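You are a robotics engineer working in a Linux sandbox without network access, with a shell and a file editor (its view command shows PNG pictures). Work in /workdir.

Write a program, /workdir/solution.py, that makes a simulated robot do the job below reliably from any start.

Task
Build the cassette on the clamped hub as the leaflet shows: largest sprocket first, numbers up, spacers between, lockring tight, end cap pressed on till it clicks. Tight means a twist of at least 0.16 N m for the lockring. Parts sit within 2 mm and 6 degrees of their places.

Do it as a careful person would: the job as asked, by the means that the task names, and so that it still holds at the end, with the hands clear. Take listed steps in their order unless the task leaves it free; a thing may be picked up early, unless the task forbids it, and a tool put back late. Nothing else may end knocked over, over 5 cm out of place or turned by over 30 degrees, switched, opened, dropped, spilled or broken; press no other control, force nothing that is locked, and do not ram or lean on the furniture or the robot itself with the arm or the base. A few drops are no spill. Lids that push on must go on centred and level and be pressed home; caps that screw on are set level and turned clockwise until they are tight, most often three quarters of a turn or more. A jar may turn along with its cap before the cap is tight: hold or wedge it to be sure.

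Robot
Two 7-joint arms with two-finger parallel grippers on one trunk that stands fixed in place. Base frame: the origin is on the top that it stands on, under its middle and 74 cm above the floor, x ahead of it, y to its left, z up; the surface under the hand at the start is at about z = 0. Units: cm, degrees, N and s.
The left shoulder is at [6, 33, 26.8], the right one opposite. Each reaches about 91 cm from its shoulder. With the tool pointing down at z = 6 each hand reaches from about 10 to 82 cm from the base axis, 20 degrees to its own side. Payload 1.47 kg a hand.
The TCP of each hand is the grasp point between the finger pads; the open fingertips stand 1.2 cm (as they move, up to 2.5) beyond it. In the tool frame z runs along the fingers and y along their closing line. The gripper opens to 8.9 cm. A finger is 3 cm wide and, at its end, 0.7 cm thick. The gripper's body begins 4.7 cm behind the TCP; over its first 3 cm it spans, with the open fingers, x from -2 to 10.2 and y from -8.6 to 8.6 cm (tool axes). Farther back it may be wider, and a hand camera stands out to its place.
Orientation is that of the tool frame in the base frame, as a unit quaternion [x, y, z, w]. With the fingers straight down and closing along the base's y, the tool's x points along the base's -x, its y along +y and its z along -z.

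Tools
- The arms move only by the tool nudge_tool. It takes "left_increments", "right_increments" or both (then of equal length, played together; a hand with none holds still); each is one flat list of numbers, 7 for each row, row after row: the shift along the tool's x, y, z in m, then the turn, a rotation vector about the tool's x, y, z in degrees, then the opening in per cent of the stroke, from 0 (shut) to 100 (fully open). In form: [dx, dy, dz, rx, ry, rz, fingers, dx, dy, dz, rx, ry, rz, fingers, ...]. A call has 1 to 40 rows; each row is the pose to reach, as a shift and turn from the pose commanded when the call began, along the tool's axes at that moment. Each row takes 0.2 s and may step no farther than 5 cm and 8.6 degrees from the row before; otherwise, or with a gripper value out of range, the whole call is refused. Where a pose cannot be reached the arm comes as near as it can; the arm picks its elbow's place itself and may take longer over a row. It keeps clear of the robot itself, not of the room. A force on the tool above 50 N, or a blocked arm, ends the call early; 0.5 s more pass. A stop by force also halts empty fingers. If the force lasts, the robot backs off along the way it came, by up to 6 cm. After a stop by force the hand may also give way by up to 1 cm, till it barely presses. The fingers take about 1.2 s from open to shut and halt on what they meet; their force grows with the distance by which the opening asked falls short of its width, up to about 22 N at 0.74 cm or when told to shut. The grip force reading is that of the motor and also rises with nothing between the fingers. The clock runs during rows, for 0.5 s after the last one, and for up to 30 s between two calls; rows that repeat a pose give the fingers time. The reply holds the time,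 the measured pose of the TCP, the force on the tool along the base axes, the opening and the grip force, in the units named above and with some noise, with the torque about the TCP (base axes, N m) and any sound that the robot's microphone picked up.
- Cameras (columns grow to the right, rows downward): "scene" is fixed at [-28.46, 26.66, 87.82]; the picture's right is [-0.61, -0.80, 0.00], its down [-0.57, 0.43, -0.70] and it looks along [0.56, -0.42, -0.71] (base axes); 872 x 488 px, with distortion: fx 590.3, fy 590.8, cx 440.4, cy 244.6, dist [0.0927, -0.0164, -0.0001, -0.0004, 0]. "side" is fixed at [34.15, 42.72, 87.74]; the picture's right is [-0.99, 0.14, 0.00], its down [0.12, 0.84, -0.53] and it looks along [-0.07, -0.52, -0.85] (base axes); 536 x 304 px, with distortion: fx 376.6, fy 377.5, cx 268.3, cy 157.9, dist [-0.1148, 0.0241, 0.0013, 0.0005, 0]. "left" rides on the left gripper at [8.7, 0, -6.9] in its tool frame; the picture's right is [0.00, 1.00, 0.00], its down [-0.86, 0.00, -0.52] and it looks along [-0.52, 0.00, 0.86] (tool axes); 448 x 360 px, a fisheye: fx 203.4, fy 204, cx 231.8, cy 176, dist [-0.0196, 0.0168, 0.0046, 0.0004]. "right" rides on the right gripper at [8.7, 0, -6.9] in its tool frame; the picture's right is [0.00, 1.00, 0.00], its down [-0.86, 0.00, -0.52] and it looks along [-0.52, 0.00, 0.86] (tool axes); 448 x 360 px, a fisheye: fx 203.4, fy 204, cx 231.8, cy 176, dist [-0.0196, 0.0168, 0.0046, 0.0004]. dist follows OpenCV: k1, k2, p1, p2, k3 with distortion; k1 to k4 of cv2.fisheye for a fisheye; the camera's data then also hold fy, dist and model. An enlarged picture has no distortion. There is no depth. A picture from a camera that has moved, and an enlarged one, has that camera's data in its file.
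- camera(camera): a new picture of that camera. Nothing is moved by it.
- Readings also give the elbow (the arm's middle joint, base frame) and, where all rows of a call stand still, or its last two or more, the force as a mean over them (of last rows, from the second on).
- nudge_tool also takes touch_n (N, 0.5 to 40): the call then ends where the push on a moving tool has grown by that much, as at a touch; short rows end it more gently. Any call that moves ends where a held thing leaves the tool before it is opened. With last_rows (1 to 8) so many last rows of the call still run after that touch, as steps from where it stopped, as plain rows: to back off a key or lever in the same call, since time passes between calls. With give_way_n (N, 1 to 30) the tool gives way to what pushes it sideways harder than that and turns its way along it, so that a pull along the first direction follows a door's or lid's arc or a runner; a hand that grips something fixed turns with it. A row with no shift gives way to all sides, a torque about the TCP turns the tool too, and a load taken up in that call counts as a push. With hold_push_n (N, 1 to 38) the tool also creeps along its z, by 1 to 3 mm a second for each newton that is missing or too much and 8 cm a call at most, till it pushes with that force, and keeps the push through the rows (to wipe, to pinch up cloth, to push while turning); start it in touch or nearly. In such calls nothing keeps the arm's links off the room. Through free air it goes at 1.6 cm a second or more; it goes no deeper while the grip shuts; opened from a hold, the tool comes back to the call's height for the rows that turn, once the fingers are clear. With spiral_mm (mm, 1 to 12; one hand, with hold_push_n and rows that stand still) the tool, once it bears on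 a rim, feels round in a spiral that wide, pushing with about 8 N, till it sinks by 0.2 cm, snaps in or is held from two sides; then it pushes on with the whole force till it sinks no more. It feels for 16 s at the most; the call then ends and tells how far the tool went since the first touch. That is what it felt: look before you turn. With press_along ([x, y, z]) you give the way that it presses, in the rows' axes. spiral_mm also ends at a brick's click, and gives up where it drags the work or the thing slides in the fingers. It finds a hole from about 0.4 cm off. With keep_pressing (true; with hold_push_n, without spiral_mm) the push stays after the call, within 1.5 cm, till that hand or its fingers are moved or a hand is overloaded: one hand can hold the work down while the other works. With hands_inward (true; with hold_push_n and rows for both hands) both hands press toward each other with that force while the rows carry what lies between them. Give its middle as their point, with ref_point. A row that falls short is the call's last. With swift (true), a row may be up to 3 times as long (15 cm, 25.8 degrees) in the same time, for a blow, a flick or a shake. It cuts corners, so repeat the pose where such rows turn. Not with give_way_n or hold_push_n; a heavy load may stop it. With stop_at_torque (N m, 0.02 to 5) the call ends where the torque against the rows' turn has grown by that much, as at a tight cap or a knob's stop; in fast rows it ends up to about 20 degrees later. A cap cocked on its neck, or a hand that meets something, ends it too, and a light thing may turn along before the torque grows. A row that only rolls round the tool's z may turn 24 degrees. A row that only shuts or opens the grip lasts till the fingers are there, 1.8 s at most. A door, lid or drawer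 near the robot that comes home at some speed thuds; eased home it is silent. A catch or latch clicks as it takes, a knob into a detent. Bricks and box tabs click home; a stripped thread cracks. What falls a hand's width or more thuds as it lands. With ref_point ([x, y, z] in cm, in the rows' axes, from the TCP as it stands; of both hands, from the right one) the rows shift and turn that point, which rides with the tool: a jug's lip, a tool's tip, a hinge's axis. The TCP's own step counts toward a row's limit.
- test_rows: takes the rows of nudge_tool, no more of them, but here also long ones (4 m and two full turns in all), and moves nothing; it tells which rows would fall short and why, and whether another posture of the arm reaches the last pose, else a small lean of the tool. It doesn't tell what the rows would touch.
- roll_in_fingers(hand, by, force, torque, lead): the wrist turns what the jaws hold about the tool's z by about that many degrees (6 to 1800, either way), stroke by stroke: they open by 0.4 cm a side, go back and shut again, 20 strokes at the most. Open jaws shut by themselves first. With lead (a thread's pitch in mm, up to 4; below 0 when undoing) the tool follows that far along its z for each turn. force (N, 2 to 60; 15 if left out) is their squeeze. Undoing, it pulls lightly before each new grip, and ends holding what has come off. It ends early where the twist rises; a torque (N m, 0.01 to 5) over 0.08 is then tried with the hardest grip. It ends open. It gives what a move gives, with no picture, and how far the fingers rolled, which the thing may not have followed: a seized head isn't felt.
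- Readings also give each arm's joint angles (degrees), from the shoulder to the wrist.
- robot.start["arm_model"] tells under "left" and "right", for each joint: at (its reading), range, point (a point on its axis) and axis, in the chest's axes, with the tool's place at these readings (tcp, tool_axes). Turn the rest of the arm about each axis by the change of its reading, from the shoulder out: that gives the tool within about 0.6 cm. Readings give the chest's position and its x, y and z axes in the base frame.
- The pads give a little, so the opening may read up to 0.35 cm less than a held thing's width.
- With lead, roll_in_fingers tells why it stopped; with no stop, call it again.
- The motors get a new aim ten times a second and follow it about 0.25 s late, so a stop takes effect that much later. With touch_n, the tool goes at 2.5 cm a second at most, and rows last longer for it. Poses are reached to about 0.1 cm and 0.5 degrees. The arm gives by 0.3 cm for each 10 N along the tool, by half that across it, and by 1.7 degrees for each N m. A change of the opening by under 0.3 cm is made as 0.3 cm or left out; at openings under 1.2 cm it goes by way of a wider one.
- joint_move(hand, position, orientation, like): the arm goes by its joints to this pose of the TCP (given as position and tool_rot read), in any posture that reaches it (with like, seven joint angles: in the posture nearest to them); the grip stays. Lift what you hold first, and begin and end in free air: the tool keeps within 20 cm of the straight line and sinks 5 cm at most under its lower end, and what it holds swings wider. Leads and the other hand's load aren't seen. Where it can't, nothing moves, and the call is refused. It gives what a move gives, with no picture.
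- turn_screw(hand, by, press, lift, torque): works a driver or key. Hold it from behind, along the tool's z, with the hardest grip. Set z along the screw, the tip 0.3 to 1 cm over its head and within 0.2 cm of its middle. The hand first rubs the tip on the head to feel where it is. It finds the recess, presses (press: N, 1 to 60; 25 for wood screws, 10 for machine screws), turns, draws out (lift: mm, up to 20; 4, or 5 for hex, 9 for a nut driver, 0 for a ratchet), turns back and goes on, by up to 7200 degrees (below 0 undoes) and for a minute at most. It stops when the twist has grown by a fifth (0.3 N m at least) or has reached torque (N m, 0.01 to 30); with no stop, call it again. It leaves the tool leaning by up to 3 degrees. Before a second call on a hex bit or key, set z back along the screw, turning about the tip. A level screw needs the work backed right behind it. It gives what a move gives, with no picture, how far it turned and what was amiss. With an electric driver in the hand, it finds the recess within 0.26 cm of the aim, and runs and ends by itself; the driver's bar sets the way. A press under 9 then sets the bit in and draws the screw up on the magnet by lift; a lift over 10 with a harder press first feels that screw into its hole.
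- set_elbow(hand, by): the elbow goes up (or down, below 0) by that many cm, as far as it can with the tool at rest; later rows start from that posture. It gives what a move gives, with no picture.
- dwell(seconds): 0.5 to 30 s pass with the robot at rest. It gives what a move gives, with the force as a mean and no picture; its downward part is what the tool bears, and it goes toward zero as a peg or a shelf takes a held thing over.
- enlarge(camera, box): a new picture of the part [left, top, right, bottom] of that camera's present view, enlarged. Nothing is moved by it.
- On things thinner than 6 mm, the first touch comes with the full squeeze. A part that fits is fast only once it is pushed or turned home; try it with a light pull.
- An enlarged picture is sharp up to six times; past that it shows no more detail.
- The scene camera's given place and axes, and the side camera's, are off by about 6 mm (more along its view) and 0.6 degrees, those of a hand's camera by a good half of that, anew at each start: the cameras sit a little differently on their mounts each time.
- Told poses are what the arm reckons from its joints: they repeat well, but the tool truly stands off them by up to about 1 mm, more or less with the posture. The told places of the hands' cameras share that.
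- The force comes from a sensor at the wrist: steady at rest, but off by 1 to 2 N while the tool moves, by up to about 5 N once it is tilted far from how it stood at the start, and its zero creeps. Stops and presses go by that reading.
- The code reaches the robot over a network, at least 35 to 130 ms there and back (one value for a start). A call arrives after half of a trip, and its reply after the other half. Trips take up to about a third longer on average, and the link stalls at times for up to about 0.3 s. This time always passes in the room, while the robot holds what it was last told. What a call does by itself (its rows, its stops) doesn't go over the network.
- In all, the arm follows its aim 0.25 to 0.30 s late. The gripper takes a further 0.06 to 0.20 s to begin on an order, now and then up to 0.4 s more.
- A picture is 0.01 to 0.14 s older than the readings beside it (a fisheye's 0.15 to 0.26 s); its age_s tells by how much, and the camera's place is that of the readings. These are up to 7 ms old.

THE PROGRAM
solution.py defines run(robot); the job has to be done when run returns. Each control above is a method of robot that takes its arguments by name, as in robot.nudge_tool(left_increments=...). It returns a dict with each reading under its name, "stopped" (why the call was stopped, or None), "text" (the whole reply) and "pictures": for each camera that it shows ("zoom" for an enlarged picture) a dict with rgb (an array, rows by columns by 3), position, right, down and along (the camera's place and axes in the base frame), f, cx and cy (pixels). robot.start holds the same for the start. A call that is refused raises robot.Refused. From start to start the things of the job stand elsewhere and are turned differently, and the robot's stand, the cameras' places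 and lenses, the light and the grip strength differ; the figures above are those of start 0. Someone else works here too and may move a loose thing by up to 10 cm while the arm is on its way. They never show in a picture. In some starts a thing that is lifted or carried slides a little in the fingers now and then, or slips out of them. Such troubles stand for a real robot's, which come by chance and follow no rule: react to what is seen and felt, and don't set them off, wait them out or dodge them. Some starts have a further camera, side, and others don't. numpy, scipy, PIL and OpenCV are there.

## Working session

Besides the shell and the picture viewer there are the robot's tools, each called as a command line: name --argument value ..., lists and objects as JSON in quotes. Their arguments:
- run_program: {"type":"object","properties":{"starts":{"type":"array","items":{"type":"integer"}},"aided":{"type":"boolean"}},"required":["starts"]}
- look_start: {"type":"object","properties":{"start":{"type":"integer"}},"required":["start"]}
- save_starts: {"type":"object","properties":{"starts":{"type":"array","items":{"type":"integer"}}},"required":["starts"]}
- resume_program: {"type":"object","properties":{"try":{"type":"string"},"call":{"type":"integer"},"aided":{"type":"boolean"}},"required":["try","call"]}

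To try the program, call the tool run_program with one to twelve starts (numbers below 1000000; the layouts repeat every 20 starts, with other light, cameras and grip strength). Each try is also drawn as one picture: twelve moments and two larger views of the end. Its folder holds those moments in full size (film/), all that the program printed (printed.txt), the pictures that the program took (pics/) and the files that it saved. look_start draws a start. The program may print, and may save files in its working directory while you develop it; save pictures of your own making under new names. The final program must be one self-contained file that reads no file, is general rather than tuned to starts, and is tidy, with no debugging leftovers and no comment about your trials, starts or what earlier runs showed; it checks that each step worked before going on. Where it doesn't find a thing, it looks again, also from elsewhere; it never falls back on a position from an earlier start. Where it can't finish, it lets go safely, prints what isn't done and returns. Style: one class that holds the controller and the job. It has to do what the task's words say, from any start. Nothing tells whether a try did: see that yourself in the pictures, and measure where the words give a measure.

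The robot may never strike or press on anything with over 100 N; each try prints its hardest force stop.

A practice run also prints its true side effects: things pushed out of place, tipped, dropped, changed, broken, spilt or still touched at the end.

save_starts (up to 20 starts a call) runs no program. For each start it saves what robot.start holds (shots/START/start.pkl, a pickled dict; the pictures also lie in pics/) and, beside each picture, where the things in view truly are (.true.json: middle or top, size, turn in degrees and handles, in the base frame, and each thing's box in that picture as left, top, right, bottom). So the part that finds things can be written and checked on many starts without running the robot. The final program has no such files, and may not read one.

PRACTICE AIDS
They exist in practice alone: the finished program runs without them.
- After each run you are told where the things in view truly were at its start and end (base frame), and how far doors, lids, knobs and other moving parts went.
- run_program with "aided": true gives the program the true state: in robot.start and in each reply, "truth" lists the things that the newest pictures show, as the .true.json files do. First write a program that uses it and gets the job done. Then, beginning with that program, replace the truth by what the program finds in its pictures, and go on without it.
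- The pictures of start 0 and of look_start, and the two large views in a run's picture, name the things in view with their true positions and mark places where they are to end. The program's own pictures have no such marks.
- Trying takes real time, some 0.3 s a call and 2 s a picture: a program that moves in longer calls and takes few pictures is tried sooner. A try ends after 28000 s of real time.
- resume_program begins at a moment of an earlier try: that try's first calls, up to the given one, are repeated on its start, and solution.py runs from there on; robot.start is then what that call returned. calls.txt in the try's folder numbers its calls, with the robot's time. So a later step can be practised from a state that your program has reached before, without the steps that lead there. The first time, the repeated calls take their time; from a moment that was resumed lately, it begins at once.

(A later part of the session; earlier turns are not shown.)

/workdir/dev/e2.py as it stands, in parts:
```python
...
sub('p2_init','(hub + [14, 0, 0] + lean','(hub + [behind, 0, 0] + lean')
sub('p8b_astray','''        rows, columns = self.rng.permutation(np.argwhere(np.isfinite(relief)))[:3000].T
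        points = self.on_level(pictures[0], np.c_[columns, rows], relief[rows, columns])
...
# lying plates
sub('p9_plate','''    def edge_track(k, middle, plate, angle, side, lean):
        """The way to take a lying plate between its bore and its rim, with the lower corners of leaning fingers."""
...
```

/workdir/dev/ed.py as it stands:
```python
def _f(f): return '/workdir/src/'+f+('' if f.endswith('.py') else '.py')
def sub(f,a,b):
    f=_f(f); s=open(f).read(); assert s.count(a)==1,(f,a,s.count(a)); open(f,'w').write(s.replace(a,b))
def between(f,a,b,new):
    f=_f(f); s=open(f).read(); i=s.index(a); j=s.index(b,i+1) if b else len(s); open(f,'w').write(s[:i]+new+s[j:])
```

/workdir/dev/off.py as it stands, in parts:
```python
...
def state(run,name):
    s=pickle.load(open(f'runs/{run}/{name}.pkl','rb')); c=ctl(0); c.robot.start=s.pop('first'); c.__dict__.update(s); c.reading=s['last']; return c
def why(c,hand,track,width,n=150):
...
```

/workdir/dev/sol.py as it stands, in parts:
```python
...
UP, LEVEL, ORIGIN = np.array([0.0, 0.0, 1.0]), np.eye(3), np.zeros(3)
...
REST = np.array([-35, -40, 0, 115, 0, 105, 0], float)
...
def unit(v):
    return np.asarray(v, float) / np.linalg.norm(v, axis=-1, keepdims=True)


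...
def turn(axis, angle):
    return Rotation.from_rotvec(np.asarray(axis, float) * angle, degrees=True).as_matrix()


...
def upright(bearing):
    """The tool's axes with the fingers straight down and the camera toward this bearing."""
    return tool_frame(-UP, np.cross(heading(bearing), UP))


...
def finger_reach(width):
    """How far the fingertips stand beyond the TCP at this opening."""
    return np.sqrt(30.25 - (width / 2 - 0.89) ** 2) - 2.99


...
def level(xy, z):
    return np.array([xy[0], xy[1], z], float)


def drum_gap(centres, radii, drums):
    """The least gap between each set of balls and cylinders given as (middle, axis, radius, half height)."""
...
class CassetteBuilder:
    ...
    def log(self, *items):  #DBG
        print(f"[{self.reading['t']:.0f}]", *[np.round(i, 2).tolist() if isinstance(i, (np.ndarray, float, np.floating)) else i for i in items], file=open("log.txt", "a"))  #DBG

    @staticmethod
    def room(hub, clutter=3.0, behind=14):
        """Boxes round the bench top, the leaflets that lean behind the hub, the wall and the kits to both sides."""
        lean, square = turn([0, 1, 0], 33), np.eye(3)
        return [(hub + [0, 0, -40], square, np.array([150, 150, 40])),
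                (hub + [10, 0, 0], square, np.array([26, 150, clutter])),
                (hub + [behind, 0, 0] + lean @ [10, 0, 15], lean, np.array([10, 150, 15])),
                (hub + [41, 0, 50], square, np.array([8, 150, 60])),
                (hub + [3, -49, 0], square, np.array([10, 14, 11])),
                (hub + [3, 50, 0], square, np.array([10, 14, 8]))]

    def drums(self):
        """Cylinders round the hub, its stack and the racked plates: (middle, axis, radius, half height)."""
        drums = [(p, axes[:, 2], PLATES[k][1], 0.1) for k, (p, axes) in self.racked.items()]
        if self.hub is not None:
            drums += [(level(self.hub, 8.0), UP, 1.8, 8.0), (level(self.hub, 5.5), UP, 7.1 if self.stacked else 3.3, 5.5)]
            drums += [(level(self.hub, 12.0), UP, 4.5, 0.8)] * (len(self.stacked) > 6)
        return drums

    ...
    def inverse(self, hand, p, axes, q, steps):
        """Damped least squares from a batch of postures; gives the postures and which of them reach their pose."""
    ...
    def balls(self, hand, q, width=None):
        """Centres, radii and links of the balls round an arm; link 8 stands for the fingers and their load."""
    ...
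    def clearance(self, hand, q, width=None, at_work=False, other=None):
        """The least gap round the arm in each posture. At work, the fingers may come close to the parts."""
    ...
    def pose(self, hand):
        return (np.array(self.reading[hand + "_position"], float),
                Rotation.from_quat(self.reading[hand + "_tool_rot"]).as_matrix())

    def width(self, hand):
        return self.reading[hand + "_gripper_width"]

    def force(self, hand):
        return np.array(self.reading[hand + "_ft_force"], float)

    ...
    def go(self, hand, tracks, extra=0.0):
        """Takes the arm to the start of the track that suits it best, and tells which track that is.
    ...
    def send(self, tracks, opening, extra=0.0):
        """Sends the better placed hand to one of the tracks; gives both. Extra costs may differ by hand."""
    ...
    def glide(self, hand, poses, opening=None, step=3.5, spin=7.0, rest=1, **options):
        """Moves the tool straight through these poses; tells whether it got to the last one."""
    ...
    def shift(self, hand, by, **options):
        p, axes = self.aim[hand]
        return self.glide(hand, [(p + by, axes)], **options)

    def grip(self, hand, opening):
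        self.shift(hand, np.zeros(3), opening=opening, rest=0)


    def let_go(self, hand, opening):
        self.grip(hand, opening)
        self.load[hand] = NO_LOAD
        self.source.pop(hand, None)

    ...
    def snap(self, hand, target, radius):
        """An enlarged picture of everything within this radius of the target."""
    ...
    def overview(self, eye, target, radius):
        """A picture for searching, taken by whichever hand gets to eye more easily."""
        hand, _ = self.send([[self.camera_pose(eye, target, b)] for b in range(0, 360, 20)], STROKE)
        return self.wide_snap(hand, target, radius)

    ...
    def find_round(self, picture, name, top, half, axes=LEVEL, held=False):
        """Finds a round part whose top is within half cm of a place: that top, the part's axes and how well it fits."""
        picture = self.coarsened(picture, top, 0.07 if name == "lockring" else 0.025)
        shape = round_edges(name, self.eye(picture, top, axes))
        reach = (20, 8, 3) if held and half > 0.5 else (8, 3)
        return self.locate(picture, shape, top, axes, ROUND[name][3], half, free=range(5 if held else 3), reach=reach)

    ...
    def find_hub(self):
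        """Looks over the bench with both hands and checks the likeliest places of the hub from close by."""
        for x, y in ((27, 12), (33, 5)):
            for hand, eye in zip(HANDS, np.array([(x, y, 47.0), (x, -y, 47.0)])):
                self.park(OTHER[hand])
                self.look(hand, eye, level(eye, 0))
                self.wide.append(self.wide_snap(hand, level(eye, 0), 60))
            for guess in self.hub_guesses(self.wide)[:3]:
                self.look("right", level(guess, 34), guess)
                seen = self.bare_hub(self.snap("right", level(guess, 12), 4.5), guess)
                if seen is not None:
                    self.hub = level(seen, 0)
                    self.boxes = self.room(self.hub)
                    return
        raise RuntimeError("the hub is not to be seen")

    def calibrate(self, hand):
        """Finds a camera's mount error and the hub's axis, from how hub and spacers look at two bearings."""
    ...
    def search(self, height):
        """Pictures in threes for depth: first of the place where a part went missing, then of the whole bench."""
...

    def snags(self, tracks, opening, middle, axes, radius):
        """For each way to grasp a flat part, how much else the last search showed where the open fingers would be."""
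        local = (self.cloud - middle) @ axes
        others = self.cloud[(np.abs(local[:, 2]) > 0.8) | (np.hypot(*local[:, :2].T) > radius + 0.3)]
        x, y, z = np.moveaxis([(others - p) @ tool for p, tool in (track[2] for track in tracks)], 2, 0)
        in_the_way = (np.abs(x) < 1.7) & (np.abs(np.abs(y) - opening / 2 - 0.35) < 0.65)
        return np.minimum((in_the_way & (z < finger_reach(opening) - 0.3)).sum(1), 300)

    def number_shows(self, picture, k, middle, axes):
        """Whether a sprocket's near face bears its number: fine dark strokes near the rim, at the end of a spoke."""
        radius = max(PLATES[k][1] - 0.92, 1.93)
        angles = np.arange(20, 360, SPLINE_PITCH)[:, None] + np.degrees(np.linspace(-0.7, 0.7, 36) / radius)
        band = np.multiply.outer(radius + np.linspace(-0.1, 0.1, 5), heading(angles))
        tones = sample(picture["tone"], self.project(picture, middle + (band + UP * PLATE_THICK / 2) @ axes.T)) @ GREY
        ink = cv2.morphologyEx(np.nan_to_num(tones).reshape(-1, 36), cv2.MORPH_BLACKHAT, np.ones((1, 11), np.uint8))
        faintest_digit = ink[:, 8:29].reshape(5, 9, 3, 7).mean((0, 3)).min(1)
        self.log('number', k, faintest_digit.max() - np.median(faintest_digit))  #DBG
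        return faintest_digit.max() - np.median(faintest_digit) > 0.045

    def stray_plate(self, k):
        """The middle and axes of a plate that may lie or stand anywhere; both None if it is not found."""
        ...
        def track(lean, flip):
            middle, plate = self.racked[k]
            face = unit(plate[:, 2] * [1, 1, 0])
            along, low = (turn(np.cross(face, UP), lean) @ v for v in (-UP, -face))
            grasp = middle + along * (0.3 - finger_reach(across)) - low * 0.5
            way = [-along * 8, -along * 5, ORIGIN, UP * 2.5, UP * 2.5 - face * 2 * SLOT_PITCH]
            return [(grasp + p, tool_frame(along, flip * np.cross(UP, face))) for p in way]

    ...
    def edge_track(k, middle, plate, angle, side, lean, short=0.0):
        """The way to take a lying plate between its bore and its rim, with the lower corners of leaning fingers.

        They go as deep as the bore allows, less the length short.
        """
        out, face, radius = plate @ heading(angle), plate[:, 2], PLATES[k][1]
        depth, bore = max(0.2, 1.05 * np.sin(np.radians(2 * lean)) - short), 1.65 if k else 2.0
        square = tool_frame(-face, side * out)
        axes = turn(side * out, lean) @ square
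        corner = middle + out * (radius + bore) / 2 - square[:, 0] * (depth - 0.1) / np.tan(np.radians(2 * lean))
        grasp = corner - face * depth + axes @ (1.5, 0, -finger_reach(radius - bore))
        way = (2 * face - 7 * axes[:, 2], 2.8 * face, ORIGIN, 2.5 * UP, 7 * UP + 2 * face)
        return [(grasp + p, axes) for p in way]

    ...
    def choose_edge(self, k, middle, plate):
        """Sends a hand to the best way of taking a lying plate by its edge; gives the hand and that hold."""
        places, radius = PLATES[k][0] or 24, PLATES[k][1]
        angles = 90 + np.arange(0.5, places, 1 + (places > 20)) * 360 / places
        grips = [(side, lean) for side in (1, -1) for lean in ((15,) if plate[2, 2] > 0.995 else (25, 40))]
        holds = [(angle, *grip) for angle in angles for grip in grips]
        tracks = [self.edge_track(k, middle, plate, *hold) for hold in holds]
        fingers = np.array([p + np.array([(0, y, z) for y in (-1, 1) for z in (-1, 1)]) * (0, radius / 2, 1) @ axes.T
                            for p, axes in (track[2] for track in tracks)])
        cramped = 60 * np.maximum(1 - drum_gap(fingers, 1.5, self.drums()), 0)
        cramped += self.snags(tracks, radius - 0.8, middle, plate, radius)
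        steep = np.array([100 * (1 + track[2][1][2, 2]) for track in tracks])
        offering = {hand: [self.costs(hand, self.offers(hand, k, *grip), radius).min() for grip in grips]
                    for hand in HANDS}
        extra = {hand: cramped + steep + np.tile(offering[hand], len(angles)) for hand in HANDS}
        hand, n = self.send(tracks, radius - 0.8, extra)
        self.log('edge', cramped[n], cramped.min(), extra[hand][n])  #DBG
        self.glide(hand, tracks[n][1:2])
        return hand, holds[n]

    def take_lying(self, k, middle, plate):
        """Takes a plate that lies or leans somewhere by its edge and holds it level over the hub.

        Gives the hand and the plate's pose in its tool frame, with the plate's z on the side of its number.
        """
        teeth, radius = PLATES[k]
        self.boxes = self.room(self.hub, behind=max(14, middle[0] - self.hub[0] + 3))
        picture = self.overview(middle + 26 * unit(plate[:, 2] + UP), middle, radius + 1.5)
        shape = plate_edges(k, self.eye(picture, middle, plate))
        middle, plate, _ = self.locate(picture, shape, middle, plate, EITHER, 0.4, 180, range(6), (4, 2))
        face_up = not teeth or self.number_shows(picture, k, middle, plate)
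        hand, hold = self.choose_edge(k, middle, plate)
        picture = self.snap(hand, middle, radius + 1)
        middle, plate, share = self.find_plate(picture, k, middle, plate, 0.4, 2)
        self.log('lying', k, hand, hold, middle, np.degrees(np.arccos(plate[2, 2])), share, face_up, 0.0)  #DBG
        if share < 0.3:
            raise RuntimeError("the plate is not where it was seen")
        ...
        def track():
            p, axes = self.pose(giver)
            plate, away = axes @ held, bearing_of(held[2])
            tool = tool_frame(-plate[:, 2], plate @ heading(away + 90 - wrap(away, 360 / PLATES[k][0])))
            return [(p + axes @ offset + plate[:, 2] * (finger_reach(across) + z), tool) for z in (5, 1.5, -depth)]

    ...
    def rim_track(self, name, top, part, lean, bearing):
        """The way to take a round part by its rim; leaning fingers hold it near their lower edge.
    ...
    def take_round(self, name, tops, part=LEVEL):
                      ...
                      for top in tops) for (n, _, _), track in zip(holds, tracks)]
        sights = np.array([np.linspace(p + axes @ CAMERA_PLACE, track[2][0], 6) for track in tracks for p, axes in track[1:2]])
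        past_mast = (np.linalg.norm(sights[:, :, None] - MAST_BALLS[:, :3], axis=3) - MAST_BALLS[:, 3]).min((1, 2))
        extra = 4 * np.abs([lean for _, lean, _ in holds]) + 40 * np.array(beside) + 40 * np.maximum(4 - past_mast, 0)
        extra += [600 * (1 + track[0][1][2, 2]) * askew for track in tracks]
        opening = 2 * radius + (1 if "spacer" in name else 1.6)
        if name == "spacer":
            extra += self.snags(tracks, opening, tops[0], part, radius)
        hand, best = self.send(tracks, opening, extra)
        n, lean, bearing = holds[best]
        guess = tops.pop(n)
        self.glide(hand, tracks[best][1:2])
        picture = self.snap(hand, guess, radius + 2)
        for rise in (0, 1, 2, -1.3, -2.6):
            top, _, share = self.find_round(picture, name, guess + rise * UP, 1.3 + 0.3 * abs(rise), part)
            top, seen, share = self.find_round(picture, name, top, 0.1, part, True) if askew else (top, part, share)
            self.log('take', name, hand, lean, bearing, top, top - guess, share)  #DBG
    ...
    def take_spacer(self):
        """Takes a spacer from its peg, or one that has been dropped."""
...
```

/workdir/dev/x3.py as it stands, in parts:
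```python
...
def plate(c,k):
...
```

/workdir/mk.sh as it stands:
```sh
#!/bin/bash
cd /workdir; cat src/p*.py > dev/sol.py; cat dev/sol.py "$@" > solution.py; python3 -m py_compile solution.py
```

View /workdir/runs/049_start285/film.png

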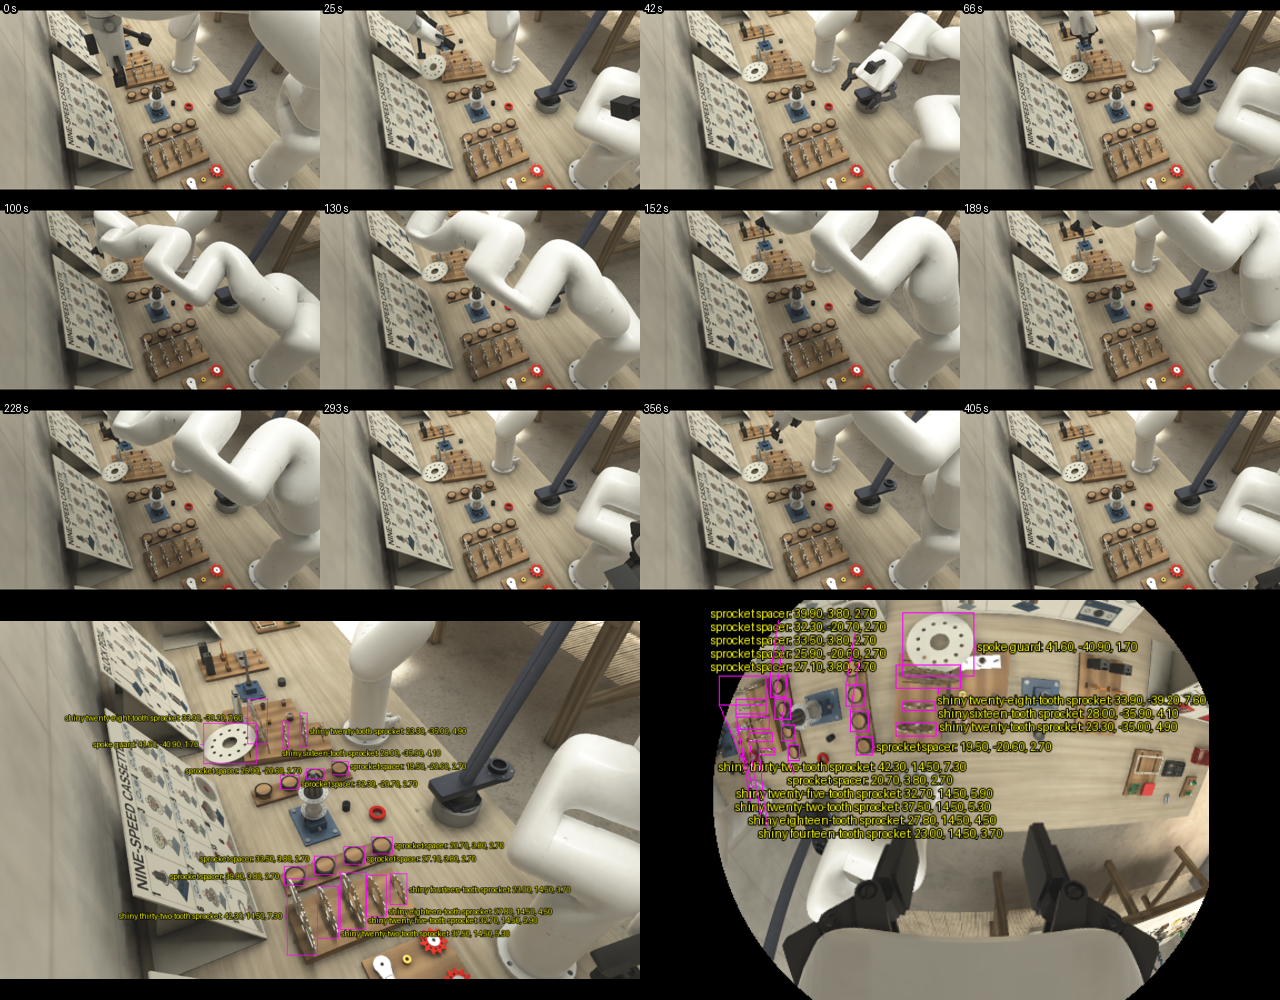

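```bash
cd /workdir; cat > dev/t54.py <<'E'
from ds import *
d='049_start285'; c=state(d,'left20'); print(c.hub,{k:p.round(1) for k,(p,a) in c.racked.items()}); c.racked.pop(0)
mid=np.array([41.56,-40.68,1.56]); pl=turn([0,1,0],13)
c.boxes=c.room(c.hub,behind=14)
for ang in (0,60,120,180,240,300):
  for side,lean in ((1,25),(-1,25)):
    tr=c.edge_track(0,mid,pl,ang,side,lean); print(ang,side,lean,end=''); why(c,'right',tr[1:3],6.3,60) if 0 else None
    p,ax=tr[2]; q=c.rng.uniform([-120, -70, -120, 40, -170, 0, -170], [120, 90, 120, 170, 170, 150, 170],(60,7)); q,ok=c.inverse('right',p,ax,q,50); q=q[ok]
    if not len(q): print(' no ik'); continue
    g=c.clearance('right',q,6.3,True,REST); b=g.argmax(); ce,r,link=c.balls('right',q[b],6.3); k=(link>=2)&(link<8); bx=[]
    for middle,axes,half in c.boxes:
        out=np.abs((ce[0,k]-middle)@axes)-half; bx.append((np.linalg.norm(np.maximum(out,0),axis=1)+np.minimum(out.max(1),0)-r[k]).min())
    print(' gap',g[b].round(1),'drums',drum_gap(ce[:,k],r[k],c.drums()).round(1),'box',np.round(bx,1))
E
cd dev; python3 t54.py; cd ..; for s in 277 278 279 280 281 282 283 284 286 287; do grep -h -A7 '] lying' runs/049_start$s/log.txt | python3 -c "
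import sys,re
for blk in sys.stdin.read().replace('np.float64','').split('] lying')[1:]:
    L=blk.split('\n'); o=[]
    for x in L[1:]:
        g=re.search(r'glide \w+ \[.*?\] err (\[.*?\]) w ([\d.]+) F (\[.*?\]) (\w*)',x)
        if g: o.append(f'{eval(g[1])[2]:.1f}/{float(g[2]):.1f}/{eval(g[3])[2]:.0f}'+('!' if g[4] else ''))
    print($s,L[0][:62].replace(', ',','),*o,'LOST' if 'LOST' in blk else '')
"; done
```

```text
[30.76 -8.91  0.  ] {8: array([22.9, 14.6,  3.7]), 6: array([27.7, 14.6,  4.5]), 3: array([32.6, 14.5,  5.9]), 4: array([37.4, 14.5,  5.3]), 1: array([42.3, 14.5,  7.3]), 9: array([ 18.7, -32.8,   3.3]), 7: array([ 23.5, -33.6,   4.1]), 0: array([ 28.4, -34.4,   7.7]), 2: array([ 33.1, -35.2,   6.5]), 5: array([ 37.8, -36. ,   4.9])}
0 1 25 gap -5.6 drums [4.4] box [ 3.4  0.6 -5.6  7.5 -4.5 58.1]
0 -1 25 gap -5.6 drums [2.3] box [ 4.7  1.7 -5.6  0.4  3.6 48.3]
60 1 25 gap -4.9 drums [0.5] box [ 5.3  2.3 -4.9  0.3 -0.5 37.5]
60 -1 25 gap 0.1 drums [0.6] box [ 6.4  3.4  0.1 11.   1.7 55.7]
120 1 25 gap -0.6 drums [1.7] box [ 6.4  3.4 -0.6  4.8  2.5 53.1]
120 -1 25 gap -1.0 drums [-0.9] box [ 7.4  4.4  4.3 13.7 -1.  58.4]
180 1 25 gap -1.5 drums [-1.5] box [ 6.7  3.7  3.  16.4  2.3 37.6]
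180 -1 25 gap -3.5 drums [1.9] box [ 6.7  3.7  2.6  6.8 -3.5 61.5]
240 1 25 gap -2.8 drums [0.1] box [ 7.4  4.4  4.3 15.5 -2.8 53.2]
240 -1 25 gap -4.0 drums [2.8] box [ 6.4  3.4 -0.6  4.8 -4.  39.5]
300 1 25 gap -3.8 drums [1.8] box [ 6.4  3.4  0.1  9.  -3.8 66.2]
300 -1 25 gap -4.9 drums [0.] box [ 5.4  2.4 -4.9  0.3  1.5 35.2]
277  0 left ((97.5),1,15) [40.53,-14.86,0.17] 0.23 0.75 True 0 0.1/6.3/2 0.0/6.3/-0 0.1/6.3/2 0.4/5.0/7 0.0/5.0/-1 0.0/5.0/-1 0.0/5.0/-1 
277  1 right ((275.625),1,40) [40.55,21.9,2.16] 18.37 0.56 Fal 0.2/5.9/3 -0.1/5.9/1 0.1/5.9/2 0.1/5.2/3 0.0/5.2/0 0.0/5.2/-0 
278  0 right ((187.5),-1,25) [52.91,-8.01,1.35] 9.22 0.84 True -0.0/6.3/0 -0.0/6.3/0 -0.1/6.3/0 0.0/5.1/0 0.0/5.1/-0 -0.1/5.1/-0 0.0/5.1/-0 
278  1 left ((365.625),-1,40) [41.59,26.88,2.95] 15.86 0.69 Fa -0.0/5.8/1 -0.0/5.8/0 -0.0/5.8/0 0.0/5.2/2 -0.0/5.2/-1 -0.0/5.2/-1 
278  1 left ((343.125),1,15) [40.72,29.05,3.19] 3.82 0.69 Fals -0.0/5.9/0 -0.1/5.9/0 -0.0/5.9/0 0.1/5.1/3 -0.1/5.1/-1 -0.0/5.1/-1 
279  0 left ((247.5),-1,40) [44.14,-25.25,1.96] 14.37 0.76 Tru 2.5/6.3/-0! 0.0/6.3/-0 2.0/6.3/-1! -0.0/6.3/-0 
279  0 left ((247.5),-1,25) [44.16,-25.27,1.98] 14.32 0.8 True -0.0/6.3/-1 0.1/6.3/-0 -0.0/6.3/-0 0.0/5.1/-0 0.0/5.1/-1 0.0/5.1/-0 -0.0/5.1/-0 
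279  1 left ((433.125),-1,25) [44.62,21.1,3.13] 7.38 0.7 True  0.0/5.9/0 -0.0/5.9/0 -0.0/5.9/0 -0.0/5.2/0 0.0/5.2/-1 -0.0/5.2/-1 -0.0/5.2/-1 
279  1 left ((388.125),1,25) [44.2,14.31,2.09] 10.14 0.67 True 0.0/5.9/-1 0.0/5.9/-1 -0.0/5.9/-0 0.1/5.2/2 -0.0/5.1/-2 0.0/5.1/-2 -0.0/5.1/-2 
280  0 left ((217.5),1,25) [36.9,-14.18,1.92] 14.04 0.78 True  -0.0/6.3/2 0.0/6.3/2 0.0/6.3/2 0.1/5.2/2 0.0/5.2/1 -0.0/5.2/1 -1.7/1.8/1! 
280  0 left ((427.5),1,15) [34.94,-12.75,0.8] 5.06 0.81 True 0 -0.0/6.3/1 0.0/6.3/1 -0.0/6.3/1 0.1/5.2/3 0.0/5.2/0 0.0/5.2/0 -0.0/5.2/-0 
280  0 left ((397.5),1,15) [35.14,-12.66,0.81] 4.95 0.81 True  -0.0/6.3/1 -0.1/6.3/0 -0.0/6.3/0 0.0/5.2/3 -0.0/5.2/0 -0.0/5.2/0 -0.0/5.2/1 
280  1 left ((343.125),1,40) [36.7,-4.44,0.89] 6.57 0.56 True  0.8/5.9/1! -0.0/5.9/-1 0.1/5.9/0! 0.1/5.0/3 -0.0/5.0/-2 -0.0/5.0/-2 -0.1/5.0/-2 
281  0 right ((187.5),-1,40) [41.84,-12.96,3.11] 24.01 0.73 Tr 0.0/6.3/-0 0.0/6.3/0 -0.0/6.3/1 0.1/5.1/4 -0.0/5.1/-0 -0.0/5.1/0 -0.0/5.1/0 
281  1 left ((343.125),1,25) [47.11,36.07,1.25] 10.42 0.61 Tru -0.0/5.9/-0 0.0/5.9/-0 0.0/5.9/-0 0.2/5.1/7 -0.0/5.1/-2 -0.0/5.1/-2 0.0/5.1/-2 
282  0 left ((97.5),-1,40) [37.49,-24.96,2.2] 16.01 0.72 True  -0.0/6.3/0 -0.0/6.3/0 0.0/6.3/0 0.1/5.1/2 -0.0/5.1/-1 -0.0/5.1/-1 -1.6/2.2/-0! 
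282  0 right ((217.5),-1,40) [37.41,-25.37,2.15] 16.0 0.8 True 0.0/6.3/0 0.0/6.3/0 -0.0/6.3/0 0.1/5.2/3 -0.0/5.2/0 -0.0/5.2/-0 0.0/5.2/-0 
282  1 right ((208.125),-1,25) [37.83,-11.56,2.4] 20.1 0.72 Fa 0.3/5.9/0! -0.0/5.9/0 -0.0/5.9/0 0.1/5.1/0 -0.0/5.1/-1 0.0/5.1/-1 
283  0 left ((157.5),-1,25) [30.05,-13.41,3.21] 19.75 0.73 Tru 0.0/6.3/0 -0.0/6.3/0 -0.0/6.3/0 0.0/5.1/0 0.0/5.0/-1 0.0/5.0/-0 -0.0/5.0/-0 
283  1 right ((95.625),-1,40) [42.43,17.46,3.39] 30.27 0.56 Fa 0.0/5.9/1 0.0/5.9/0 -0.0/5.9/0 0.1/5.1/2 0.0/5.1/-1 -0.0/5.1/-1 
284  0 left ((247.5),-1,40) [38.43,-22.1,6.78] 52.87 0.63 True 0.0/6.3/0 0.0/6.3/0 -0.1/6.3/0 -0.0/5.1/0 -0.0/5.1/-0 0.0/5.1/-0 0.0/5.1/-0 
284  1 right ((118.125),1,25) [45.62,4.47,2.27] 19.86 0.64 Fal 0.0/5.8/0 0.0/5.8/-0 0.0/5.8/0 0.0/5.2/0 0.0/5.2/-1 0.0/5.2/-1 
286  0 left ((427.5),-1,25) [40.69,3.7,2.96] 23.79 0.53 True 0 0.1/6.3/3 0.0/6.3/-0 0.1/6.3/1! 0.1/5.1/3 0.0/5.1/-1 0.0/5.1/-0 0.0/5.1/-0 
286  1 left ((185.625),1,25) [45.42,34.14,2.72] 11.83 0.54 Fal 0.0/5.9/-0 0.1/5.9/-0 0.0/5.9/0 0.1/5.1/1 0.0/5.1/-2 -0.0/5.1/-1 
287  0 left ((427.5),1,15) [40.33,5.87,3.17] 0.17 0.74 True 0. 0.0/6.3/1 -0.0/6.3/0 0.0/6.3/1 0.2/5.1/6 -0.0/5.1/-0 0.0/5.1/-0 0.0/5.1/-0 
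287  1 left ((320.625),-1,25) [46.69,50.44,1.38] 10.22 0.63 Fa 0.0/5.8/0 -0.0/5.8/1 0.0/5.8/1 0.0/5.2/1 0.0/1.6/0! LOST
287  1 left ((388.125),-1,40) [48.52,50.08,1.3] 9.83 0.68 Fals 0.0/5.8/0 -0.0/5.8/0 -0.0/5.8/1 0.1/5.1/3 -0.0/5.1/-1 -0.0/5.1/-1 
```

```bash
cd /workdir; for s in 277 278 279 280 281 282 283 284 286 287; do python3 - $s <<'E'
import sys,re
s=sys.argv[1]; T=open(f'runs/049_start{s}/log.txt').read().replace('np.float64','').replace('np.int64','').split('\n')
for i,l in enumerate(T):
    m=re.match(r'\[(\d+)\] stray spacer (\[.*?\]) ([\d.]+) ([\d.]+)',l)
    if m and float(m[4])>.71:
        o=[];on=False
        for x in T[i+1:i+60]:
            t=re.search(r'take spacer (\w+) \(?(-?\d+)\)? \(?(-?[\d.]+)\)? \[.*?\] (\[.*?\]) ([\d.]+)',x)
            if t: o=[f'{t[1][0]} ln{t[2]} d{t[4].replace(" ","")} {t[5]}']; on=True; continue
            g=re.search(r'glide \w+ \[.*?\] err (\[.*?\]) w ([\d.]+) F (\[.*?\]) (\w*)',x)
            if g and on and len(o)<7: o.append(f'{eval(g[1])[2]:.1f}/{float(g[2]):.1f}/{eval(g[3])[2]:.0f}'+('!' if g[4] else ''))
            if 'TROUBLE' in x: o.append(' '.join(x.split()[-4:])); break
            if 'in hand' in x: o.append('OK '+x.split('slide')[1].replace(' ','')[:34]); break
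        print(s,m[1],m[2].replace(' ',''),'t%.0f'%float(m[3]),m[4][:4],*o)
E
done
```

```text
277 590 [29.96,-10.01,2.11] t39 0.91 get to its work
277 614 [29.99,-10.04,2.12] t39 0.88 get to its work
277 755 [29.84,-9.99,2.19] t39 0.83 get to its work
277 779 [29.82,-9.98,2.17] t39 0.91 get to its work
278 406 [38.1,28.28,2.25] t39 0.91 l ln-45 d[0.18,-0.08,0.25] 0.59 -0.0/5.1/0 -0.0/5.1/0 -0.0/4.2/0 0.0/4.2/0 0.0/4.2/0 0.0/4.2/0 TROUBLE spacer 1 dropped
278 445 [43.39,23.22,0.27] t2 0.88 l ln-25 d[0.0,0.01,-0.03] 0.65 0.0/5.1/0 0.1/5.1/2 0.2/0.0/5! has lost its part
278 603 [25.06,31.96,1.3] t52 0.92 l ln45 d[0.11,-0.0,0.61] 0.75 -0.1/5.1/1 0.0/5.1/1 0.0/4.2/1 -0.0/4.2/1 0.0/4.2/1 0.0/4.2/1 OK [-0.17,-0.19,0.05][-1.14,1.91]0.76
279 448 [44.86,-9.82,0.25] t2 0.93 l ln0 d[-0.02,-0.03,-0.01] 0.92 0.0/5.2/0 0.3/5.2/4 0.5/0.0/-0! has lost its part
279 486 [45.68,-11.61,0.48] t4 0.88 r ln-25 d[-0.15,0.14,-0.22] 0.82 -0.0/5.0/-1 0.1/5.0/0! 0.2/0.3/5 0.2/5.2/-1 closed on something else
279 646 [45.87,-13.5,0.08] t1 0.73 l ln-15 d[-0.26,-0.15,0.11] 0.61 0.0/5.1/-1 0.1/5.1/1 0.5/0.0/1! has lost its part
279 682 [45.47,-12.42,0.36] t2 0.89 l ln25 d[-0.01,-0.03,0.03] 0.65 -0.0/5.1/-1 0.2/5.1/0! 0.1/4.0/2 -0.1/4.0/-1 0.0/1.6/-1! has lost its part
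280 463 [18.88,6.97,1.46] t53 0.93 r ln-45 d[0.04,-0.24,0.28] 0.89 0.0/5.1/-0 0.0/5.1/-0 0.1/4.2/-0 0.0/4.2/-1 0.0/4.2/-0 0.0/4.2/-0 OK [-0.48,-0.0,0.61][-0.66,0.01]0.49
280 545 [18.91,6.82,1.8] t54 0.98 r ln45 d[-0.11,0.01,0.11] 0.71 0.0/5.1/-0 0.0/5.1/-0 0.1/4.1/-0 -0.0/4.1/-0 0.0/4.1/-0 -0.0/4.1/-0 OK [-0.04,-0.02,0.18][-6.16,4.83]0.75
280 673 [14.43,4.2,2.23] t35 0.98 r ln-25 d[-0.05,-0.18,0.11] 0.94 -0.0/5.0/0 0.0/5.0/0 0.0/4.1/0 -0.1/4.1/-0 0.0/4.1/-0 -0.0/4.1/-0 OK [0.08,-0.06,-0.04][-0.19,-0.09]0.8
281 337 [28.89,-3.34,1.46] t56 0.91 r ln-45 d[-0.05,0.11,0.31] 0.77 -0.0/5.1/0 0.0/5.1/0 0.0/4.1/1 0.0/4.1/0 -0.0/4.1/1 -0.0/4.1/0 OK [-0.7,0.22,0.83][-0.27,-0.05]0.58
281 509 [40.88,17.51,0.24] t1 0.87 r ln-15 d[-0.12,0.09,-0.03] 0.69 0.0/5.2/0 0.1/5.1/3 0.5/0.0/2! has lost its part
281 546 [39.72,17.64,0.21] t1 0.91 l ln-25 d[0.67,1.07,-2.64] 0.03 where it was seen
282 468 [24.57,-15.3,0.69] t21 0.94 l ln15 d[0.11,0.02,0.38] 0.78 -0.1/5.1/-0 0.3/5.1/1! 0.1/4.1/2 -0.0/4.1/-0 -0.0/4.1/-0 -0.1/4.1/-0 OK [-0.18,-0.11,0.44][-0.76,-2.43]0.7
283 336 [34.52,4.24,0.78] t15 0.85 l ln-35 d[-0.08,-0.12,-0.05] 0.55 0.0/5.1/0 0.0/5.1/0 0.0/4.1/0 -0.0/4.1/0 -0.0/4.1/0 -0.0/4.1/0 OK [0.07,0.0,0.01][0.33,-0.15]0.81
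283 458 [18.7,5.45,0.79] t19 0.93 r ln-35 d[-1.72,1.37,-2.12] 0.15 where it was seen
283 490 [18.67,5.45,0.72] t19 0.95 l ln-25 d[0.04,-0.03,0.12] 0.66 -0.0/5.2/0 0.3/5.2/1! 0.2/4.1/7 0.1/4.1/-0 -0.0/4.1/0 0.0/4.1/0 OK [-0.07,-0.11,0.4][-2.34,-1.73]0.9
284 661 [24.08,12.16,0.14] t1 0.93 r ln-15 d[0.09,-0.17,0.06] 0.74 -0.0/5.1/-0 0.1/5.1/3 0.5/1.9/14 0.5/5.1/-0 closed on something else
284 713 [24.27,12.2,0.11] t0 0.86 r ln35 d[-0.16,-0.49,-2.38] 0.19 where it was seen
284 898 [40.27,27.94,2.29] t36 0.89 l ln0 d[0.04,0.02,0.08] 0.93 -0.0/5.1/-0 -0.0/5.1/-0 0.0/4.1/0 0.0/4.1/-0 -0.0/4.1/-0 -0.0/4.1/-1 OK [0.11,0.05,-0.07][0.58,-0.15]0.91
286 355 [26.89,1.71,0.14] t1 0.89 l ln0 d[-0.02,-0.06,0.08] 0.85 -0.0/5.1/-0 0.1/5.1/2 0.3/4.2/6 0.0/2.7/0! has lost its part
286 390 [27.32,1.84,0.07] t0 0.81 r ln0 d[-0.14,0.03,0.12] 0.82 -0.0/5.2/0 1.1/5.2/1! way to the part
286 556 [30.12,27.13,2.06] t41 0.85 r ln25 d[-0.14,-0.02,0.5] 0.68 0.0/5.0/0 -0.0/5.0/0 0.1/4.1/1 0.0/4.1/0 0.0/4.1/0 -0.0/4.1/0 OK [-0.05,0.04,0.09][-0.05,2.38]0.75
287 450 [43.11,21.33,0.2] t0 0.93 l ln-25 d[0.03,0.06,0.07] 0.95 0.1/5.1/0 0.1/5.1/2! 0.1/0.0/5 has lost its part
287 495 [43.14,21.18,0.34] t2 0.92 l ln-25 d[-0.01,0.06,-0.06] 0.94 0.0/5.1/0 0.1/5.1/4 0.2/0.0/2! has lost its part
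287 651 [24.54,28.34,2.21] t39 0.93 r ln-35 d[-0.06,0.02,0.22] 0.76 -0.0/5.3/1 -0.0/5.3/2 0.1/4.2/4 -0.0/4.2/1 0.0/4.2/1 0.0/4.2/1 OK [-0.01,-0.01,0.03][-0.13,-0.13]0.8
```

```bash
cd /workdir/dev; cat > e3.py <<'E'
from ed import *
sub('p2_init','def room(hub, clutter=3.0, behind=14):','def room(hub, clutter=3.0, ease=0):')
sub('p2_init','(hub + [behind, 0, 0] + lean','(hub + [14 + ease, 0, 0] + lean')
sub('p2_init','(hub + [3, -49, 0]','(hub + [3, -49, -ease]')
sub('p2_init','(hub + [3, 50, 0]','(hub + [3, 50, -ease]')
between('p8b_astray','    def snags','    def number_shows','''    def snags(self, tracks, opening, middle, axes, radius):
        """For each way to grasp a flat part, how much else the last search showed where the open hand would be."""
        local = (self.cloud - middle) @ axes
        others = self.cloud[(np.abs(local[:, 2]) > 0.8) | (np.hypot(*local[:, :2].T) > radius + 0.3)]
        x, y, z = np.moveaxis([(others - p) @ tool for p, tool in (track[2] for track in tracks)], 2, 0)
        fingers = (np.abs(x) < 1.7) & (np.abs(np.abs(y) - opening / 2 - 0.35) < 0.65)
        knuckles = (np.abs(x) < 2.5) & (np.abs(y) < 5.5 + 0.36 * opening) & (z < -3.5)
        camera = (np.abs(x - 4) < 7.5) & (np.abs(y) < 2.5) & (z < -5.5)
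        return np.minimum(((fingers | knuckles | camera) & (z < finger_reach(opening) - 0.3)).sum(1), 400)

    def send_tight(self, tracks, opening, extra):
        """Sends a hand to a dropped part; if need be, the berth round leaflets and other kits is cut bit by bit."""
        for ease in (0, 3, 6, 9):
            self.boxes = self.room(self.hub, ease=ease)
            self.log('ease', ease)  #DBG
            with suppress(RuntimeError):
                return self.send(tracks, opening, extra)
        raise RuntimeError("neither arm can get to the part")

''')
sub('p9_plate','hand, n = self.send(tracks, radius - 0.8, extra)','hand, n = self.send_tight(tracks, radius - 0.8, extra)')
sub('p9_plate','''        self.boxes = self.room(self.hub, behind=max(14, middle[0] - self.hub[0] + 3))
        picture = self.overview(middle + 26 * unit(plate[:, 2] + UP), middle, radius + 1.5)
''','''        picture = self.overview(middle + 26 * unit(plate[:, 2] + UP * max(1, self.attempt)), middle, radius + 1.5)
''')
sub('p9_plate','''        self.boxes = self.room(self.hub)
''','')
sub('p9_plate','max(0.2, 1.05 * np.sin','max(0.2, 0.8 * np.sin')
sub('pa_ring','hand, best = self.send(tracks, opening, extra)','hand, best = self.send_tight(tracks, opening, extra)')
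sub('pb_job','''                step()
''','''                step()
                self.boxes = self.room(self.hub)
''')
sub('p8b_astray','"""Sends a hand to a dropped part; if need be,','"""Sends a hand to a loose part; if need be,')
E
python3 e3.py; cat > xs.py <<'E'

class Flat(CassetteBuilder):
    def tr(self,hand):
        T=[t for t in self.robot.camera(camera=hand).get('truth',[]) if 'spacer' in t['name'] and t['centre'][2]<2]
        return T[0] if T else None
    def trial(self,hand,lean,force,how,b):
        t=self.tr(hand)
        if t is None or t['tilt'] not in (0,180,1,179): print('gone',t and t['centre'],t and t['tilt']); return False
        top=level(t['centre'],.255); tr=self.rim_track('spacer',top,LEVEL,lean,b)
        self.glide(hand,tr[1:2],opening=5.0)
        top=level(self.find_round(self.snap(hand,top,4),'spacer',top,.5)[0],.255); tr=self.rim_track('spacer',top,LEVEL,lean,b)
        g,ax=tr[2]; f0=self.force(hand)[2]
        self.glide(hand,[(g+UP*.8,ax)],opening=4.6)
        self.glide(hand,[(g-UP*.5,ax)],step=.1,touch_n=force)
        p=self.pose(hand)[0]; f1=self.force(hand)[2]-f0
        tipz=p[2]+ax[2,2]*finger_reach(self.width(hand))-1.5*abs(ax[2,0])
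        if how=='press': self.shift(hand,-.25*UP,step=.1)
        if how=='up': self.shift(hand,.08*UP,step=.1)
        self.grip(hand,3.9 if how=='soft' else 3.0); w1=self.width(hand); f2=self.force(hand)[2]-f0
        self.shift(hand,2*UP,step=.5); w2=self.width(hand); self.shift(hand,-1.7*UP,step=.5,touch_n=3)
        self.grip(hand,5.0); self.shift(hand,5*UP)
        print(f'{lean},{force},{how}: z{tipz:.2f} F{f1:.0f}/{f2:.0f} w{w1:.2f}/{w2:.2f}',file=open('res.txt','a')); return True
def run(robot):
    c=Flat(robot); d=np.random.default_rng(int(abs(robot.start['left_position'][0]*1000)))
    c.find_hub(); c.calibrate('right'); c.axis['left']=c.axis['right']
    c.spacers=[s for s in c.spacers if s[1]<c.hub[1] and s[0]>c.hub[0]-8] or c.spacers
    hand,off,held=c.take_spacer(); spot=c.hub+[11.5,0,0]
    tr=[[(level(spot,z),upright(b)) for z in (14,3.2)] for b in (170,180,190)]; c.boxes=c.room(c.hub,ease=3); c.hub=None
    n=c.go(hand,tr); b=(170,180,190)[n]; c.glide(hand,[(level(spot,1.5),tr[n][0][1])],touch_n=3); c.let_go(hand,5); c.shift(hand,6*UP)
    V=[(l,f,h) for l in (0,0,8,20) for f,h in ((2,'up'),(3,'plain'),(3,'soft'),(5,'press'))]
    for i in d.permutation(len(V))[:12]:
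        if not c.trial(hand,*V[i],b): break
E
cd ..; ./mk.sh dev/xs.py
```

```text
(no output)
```

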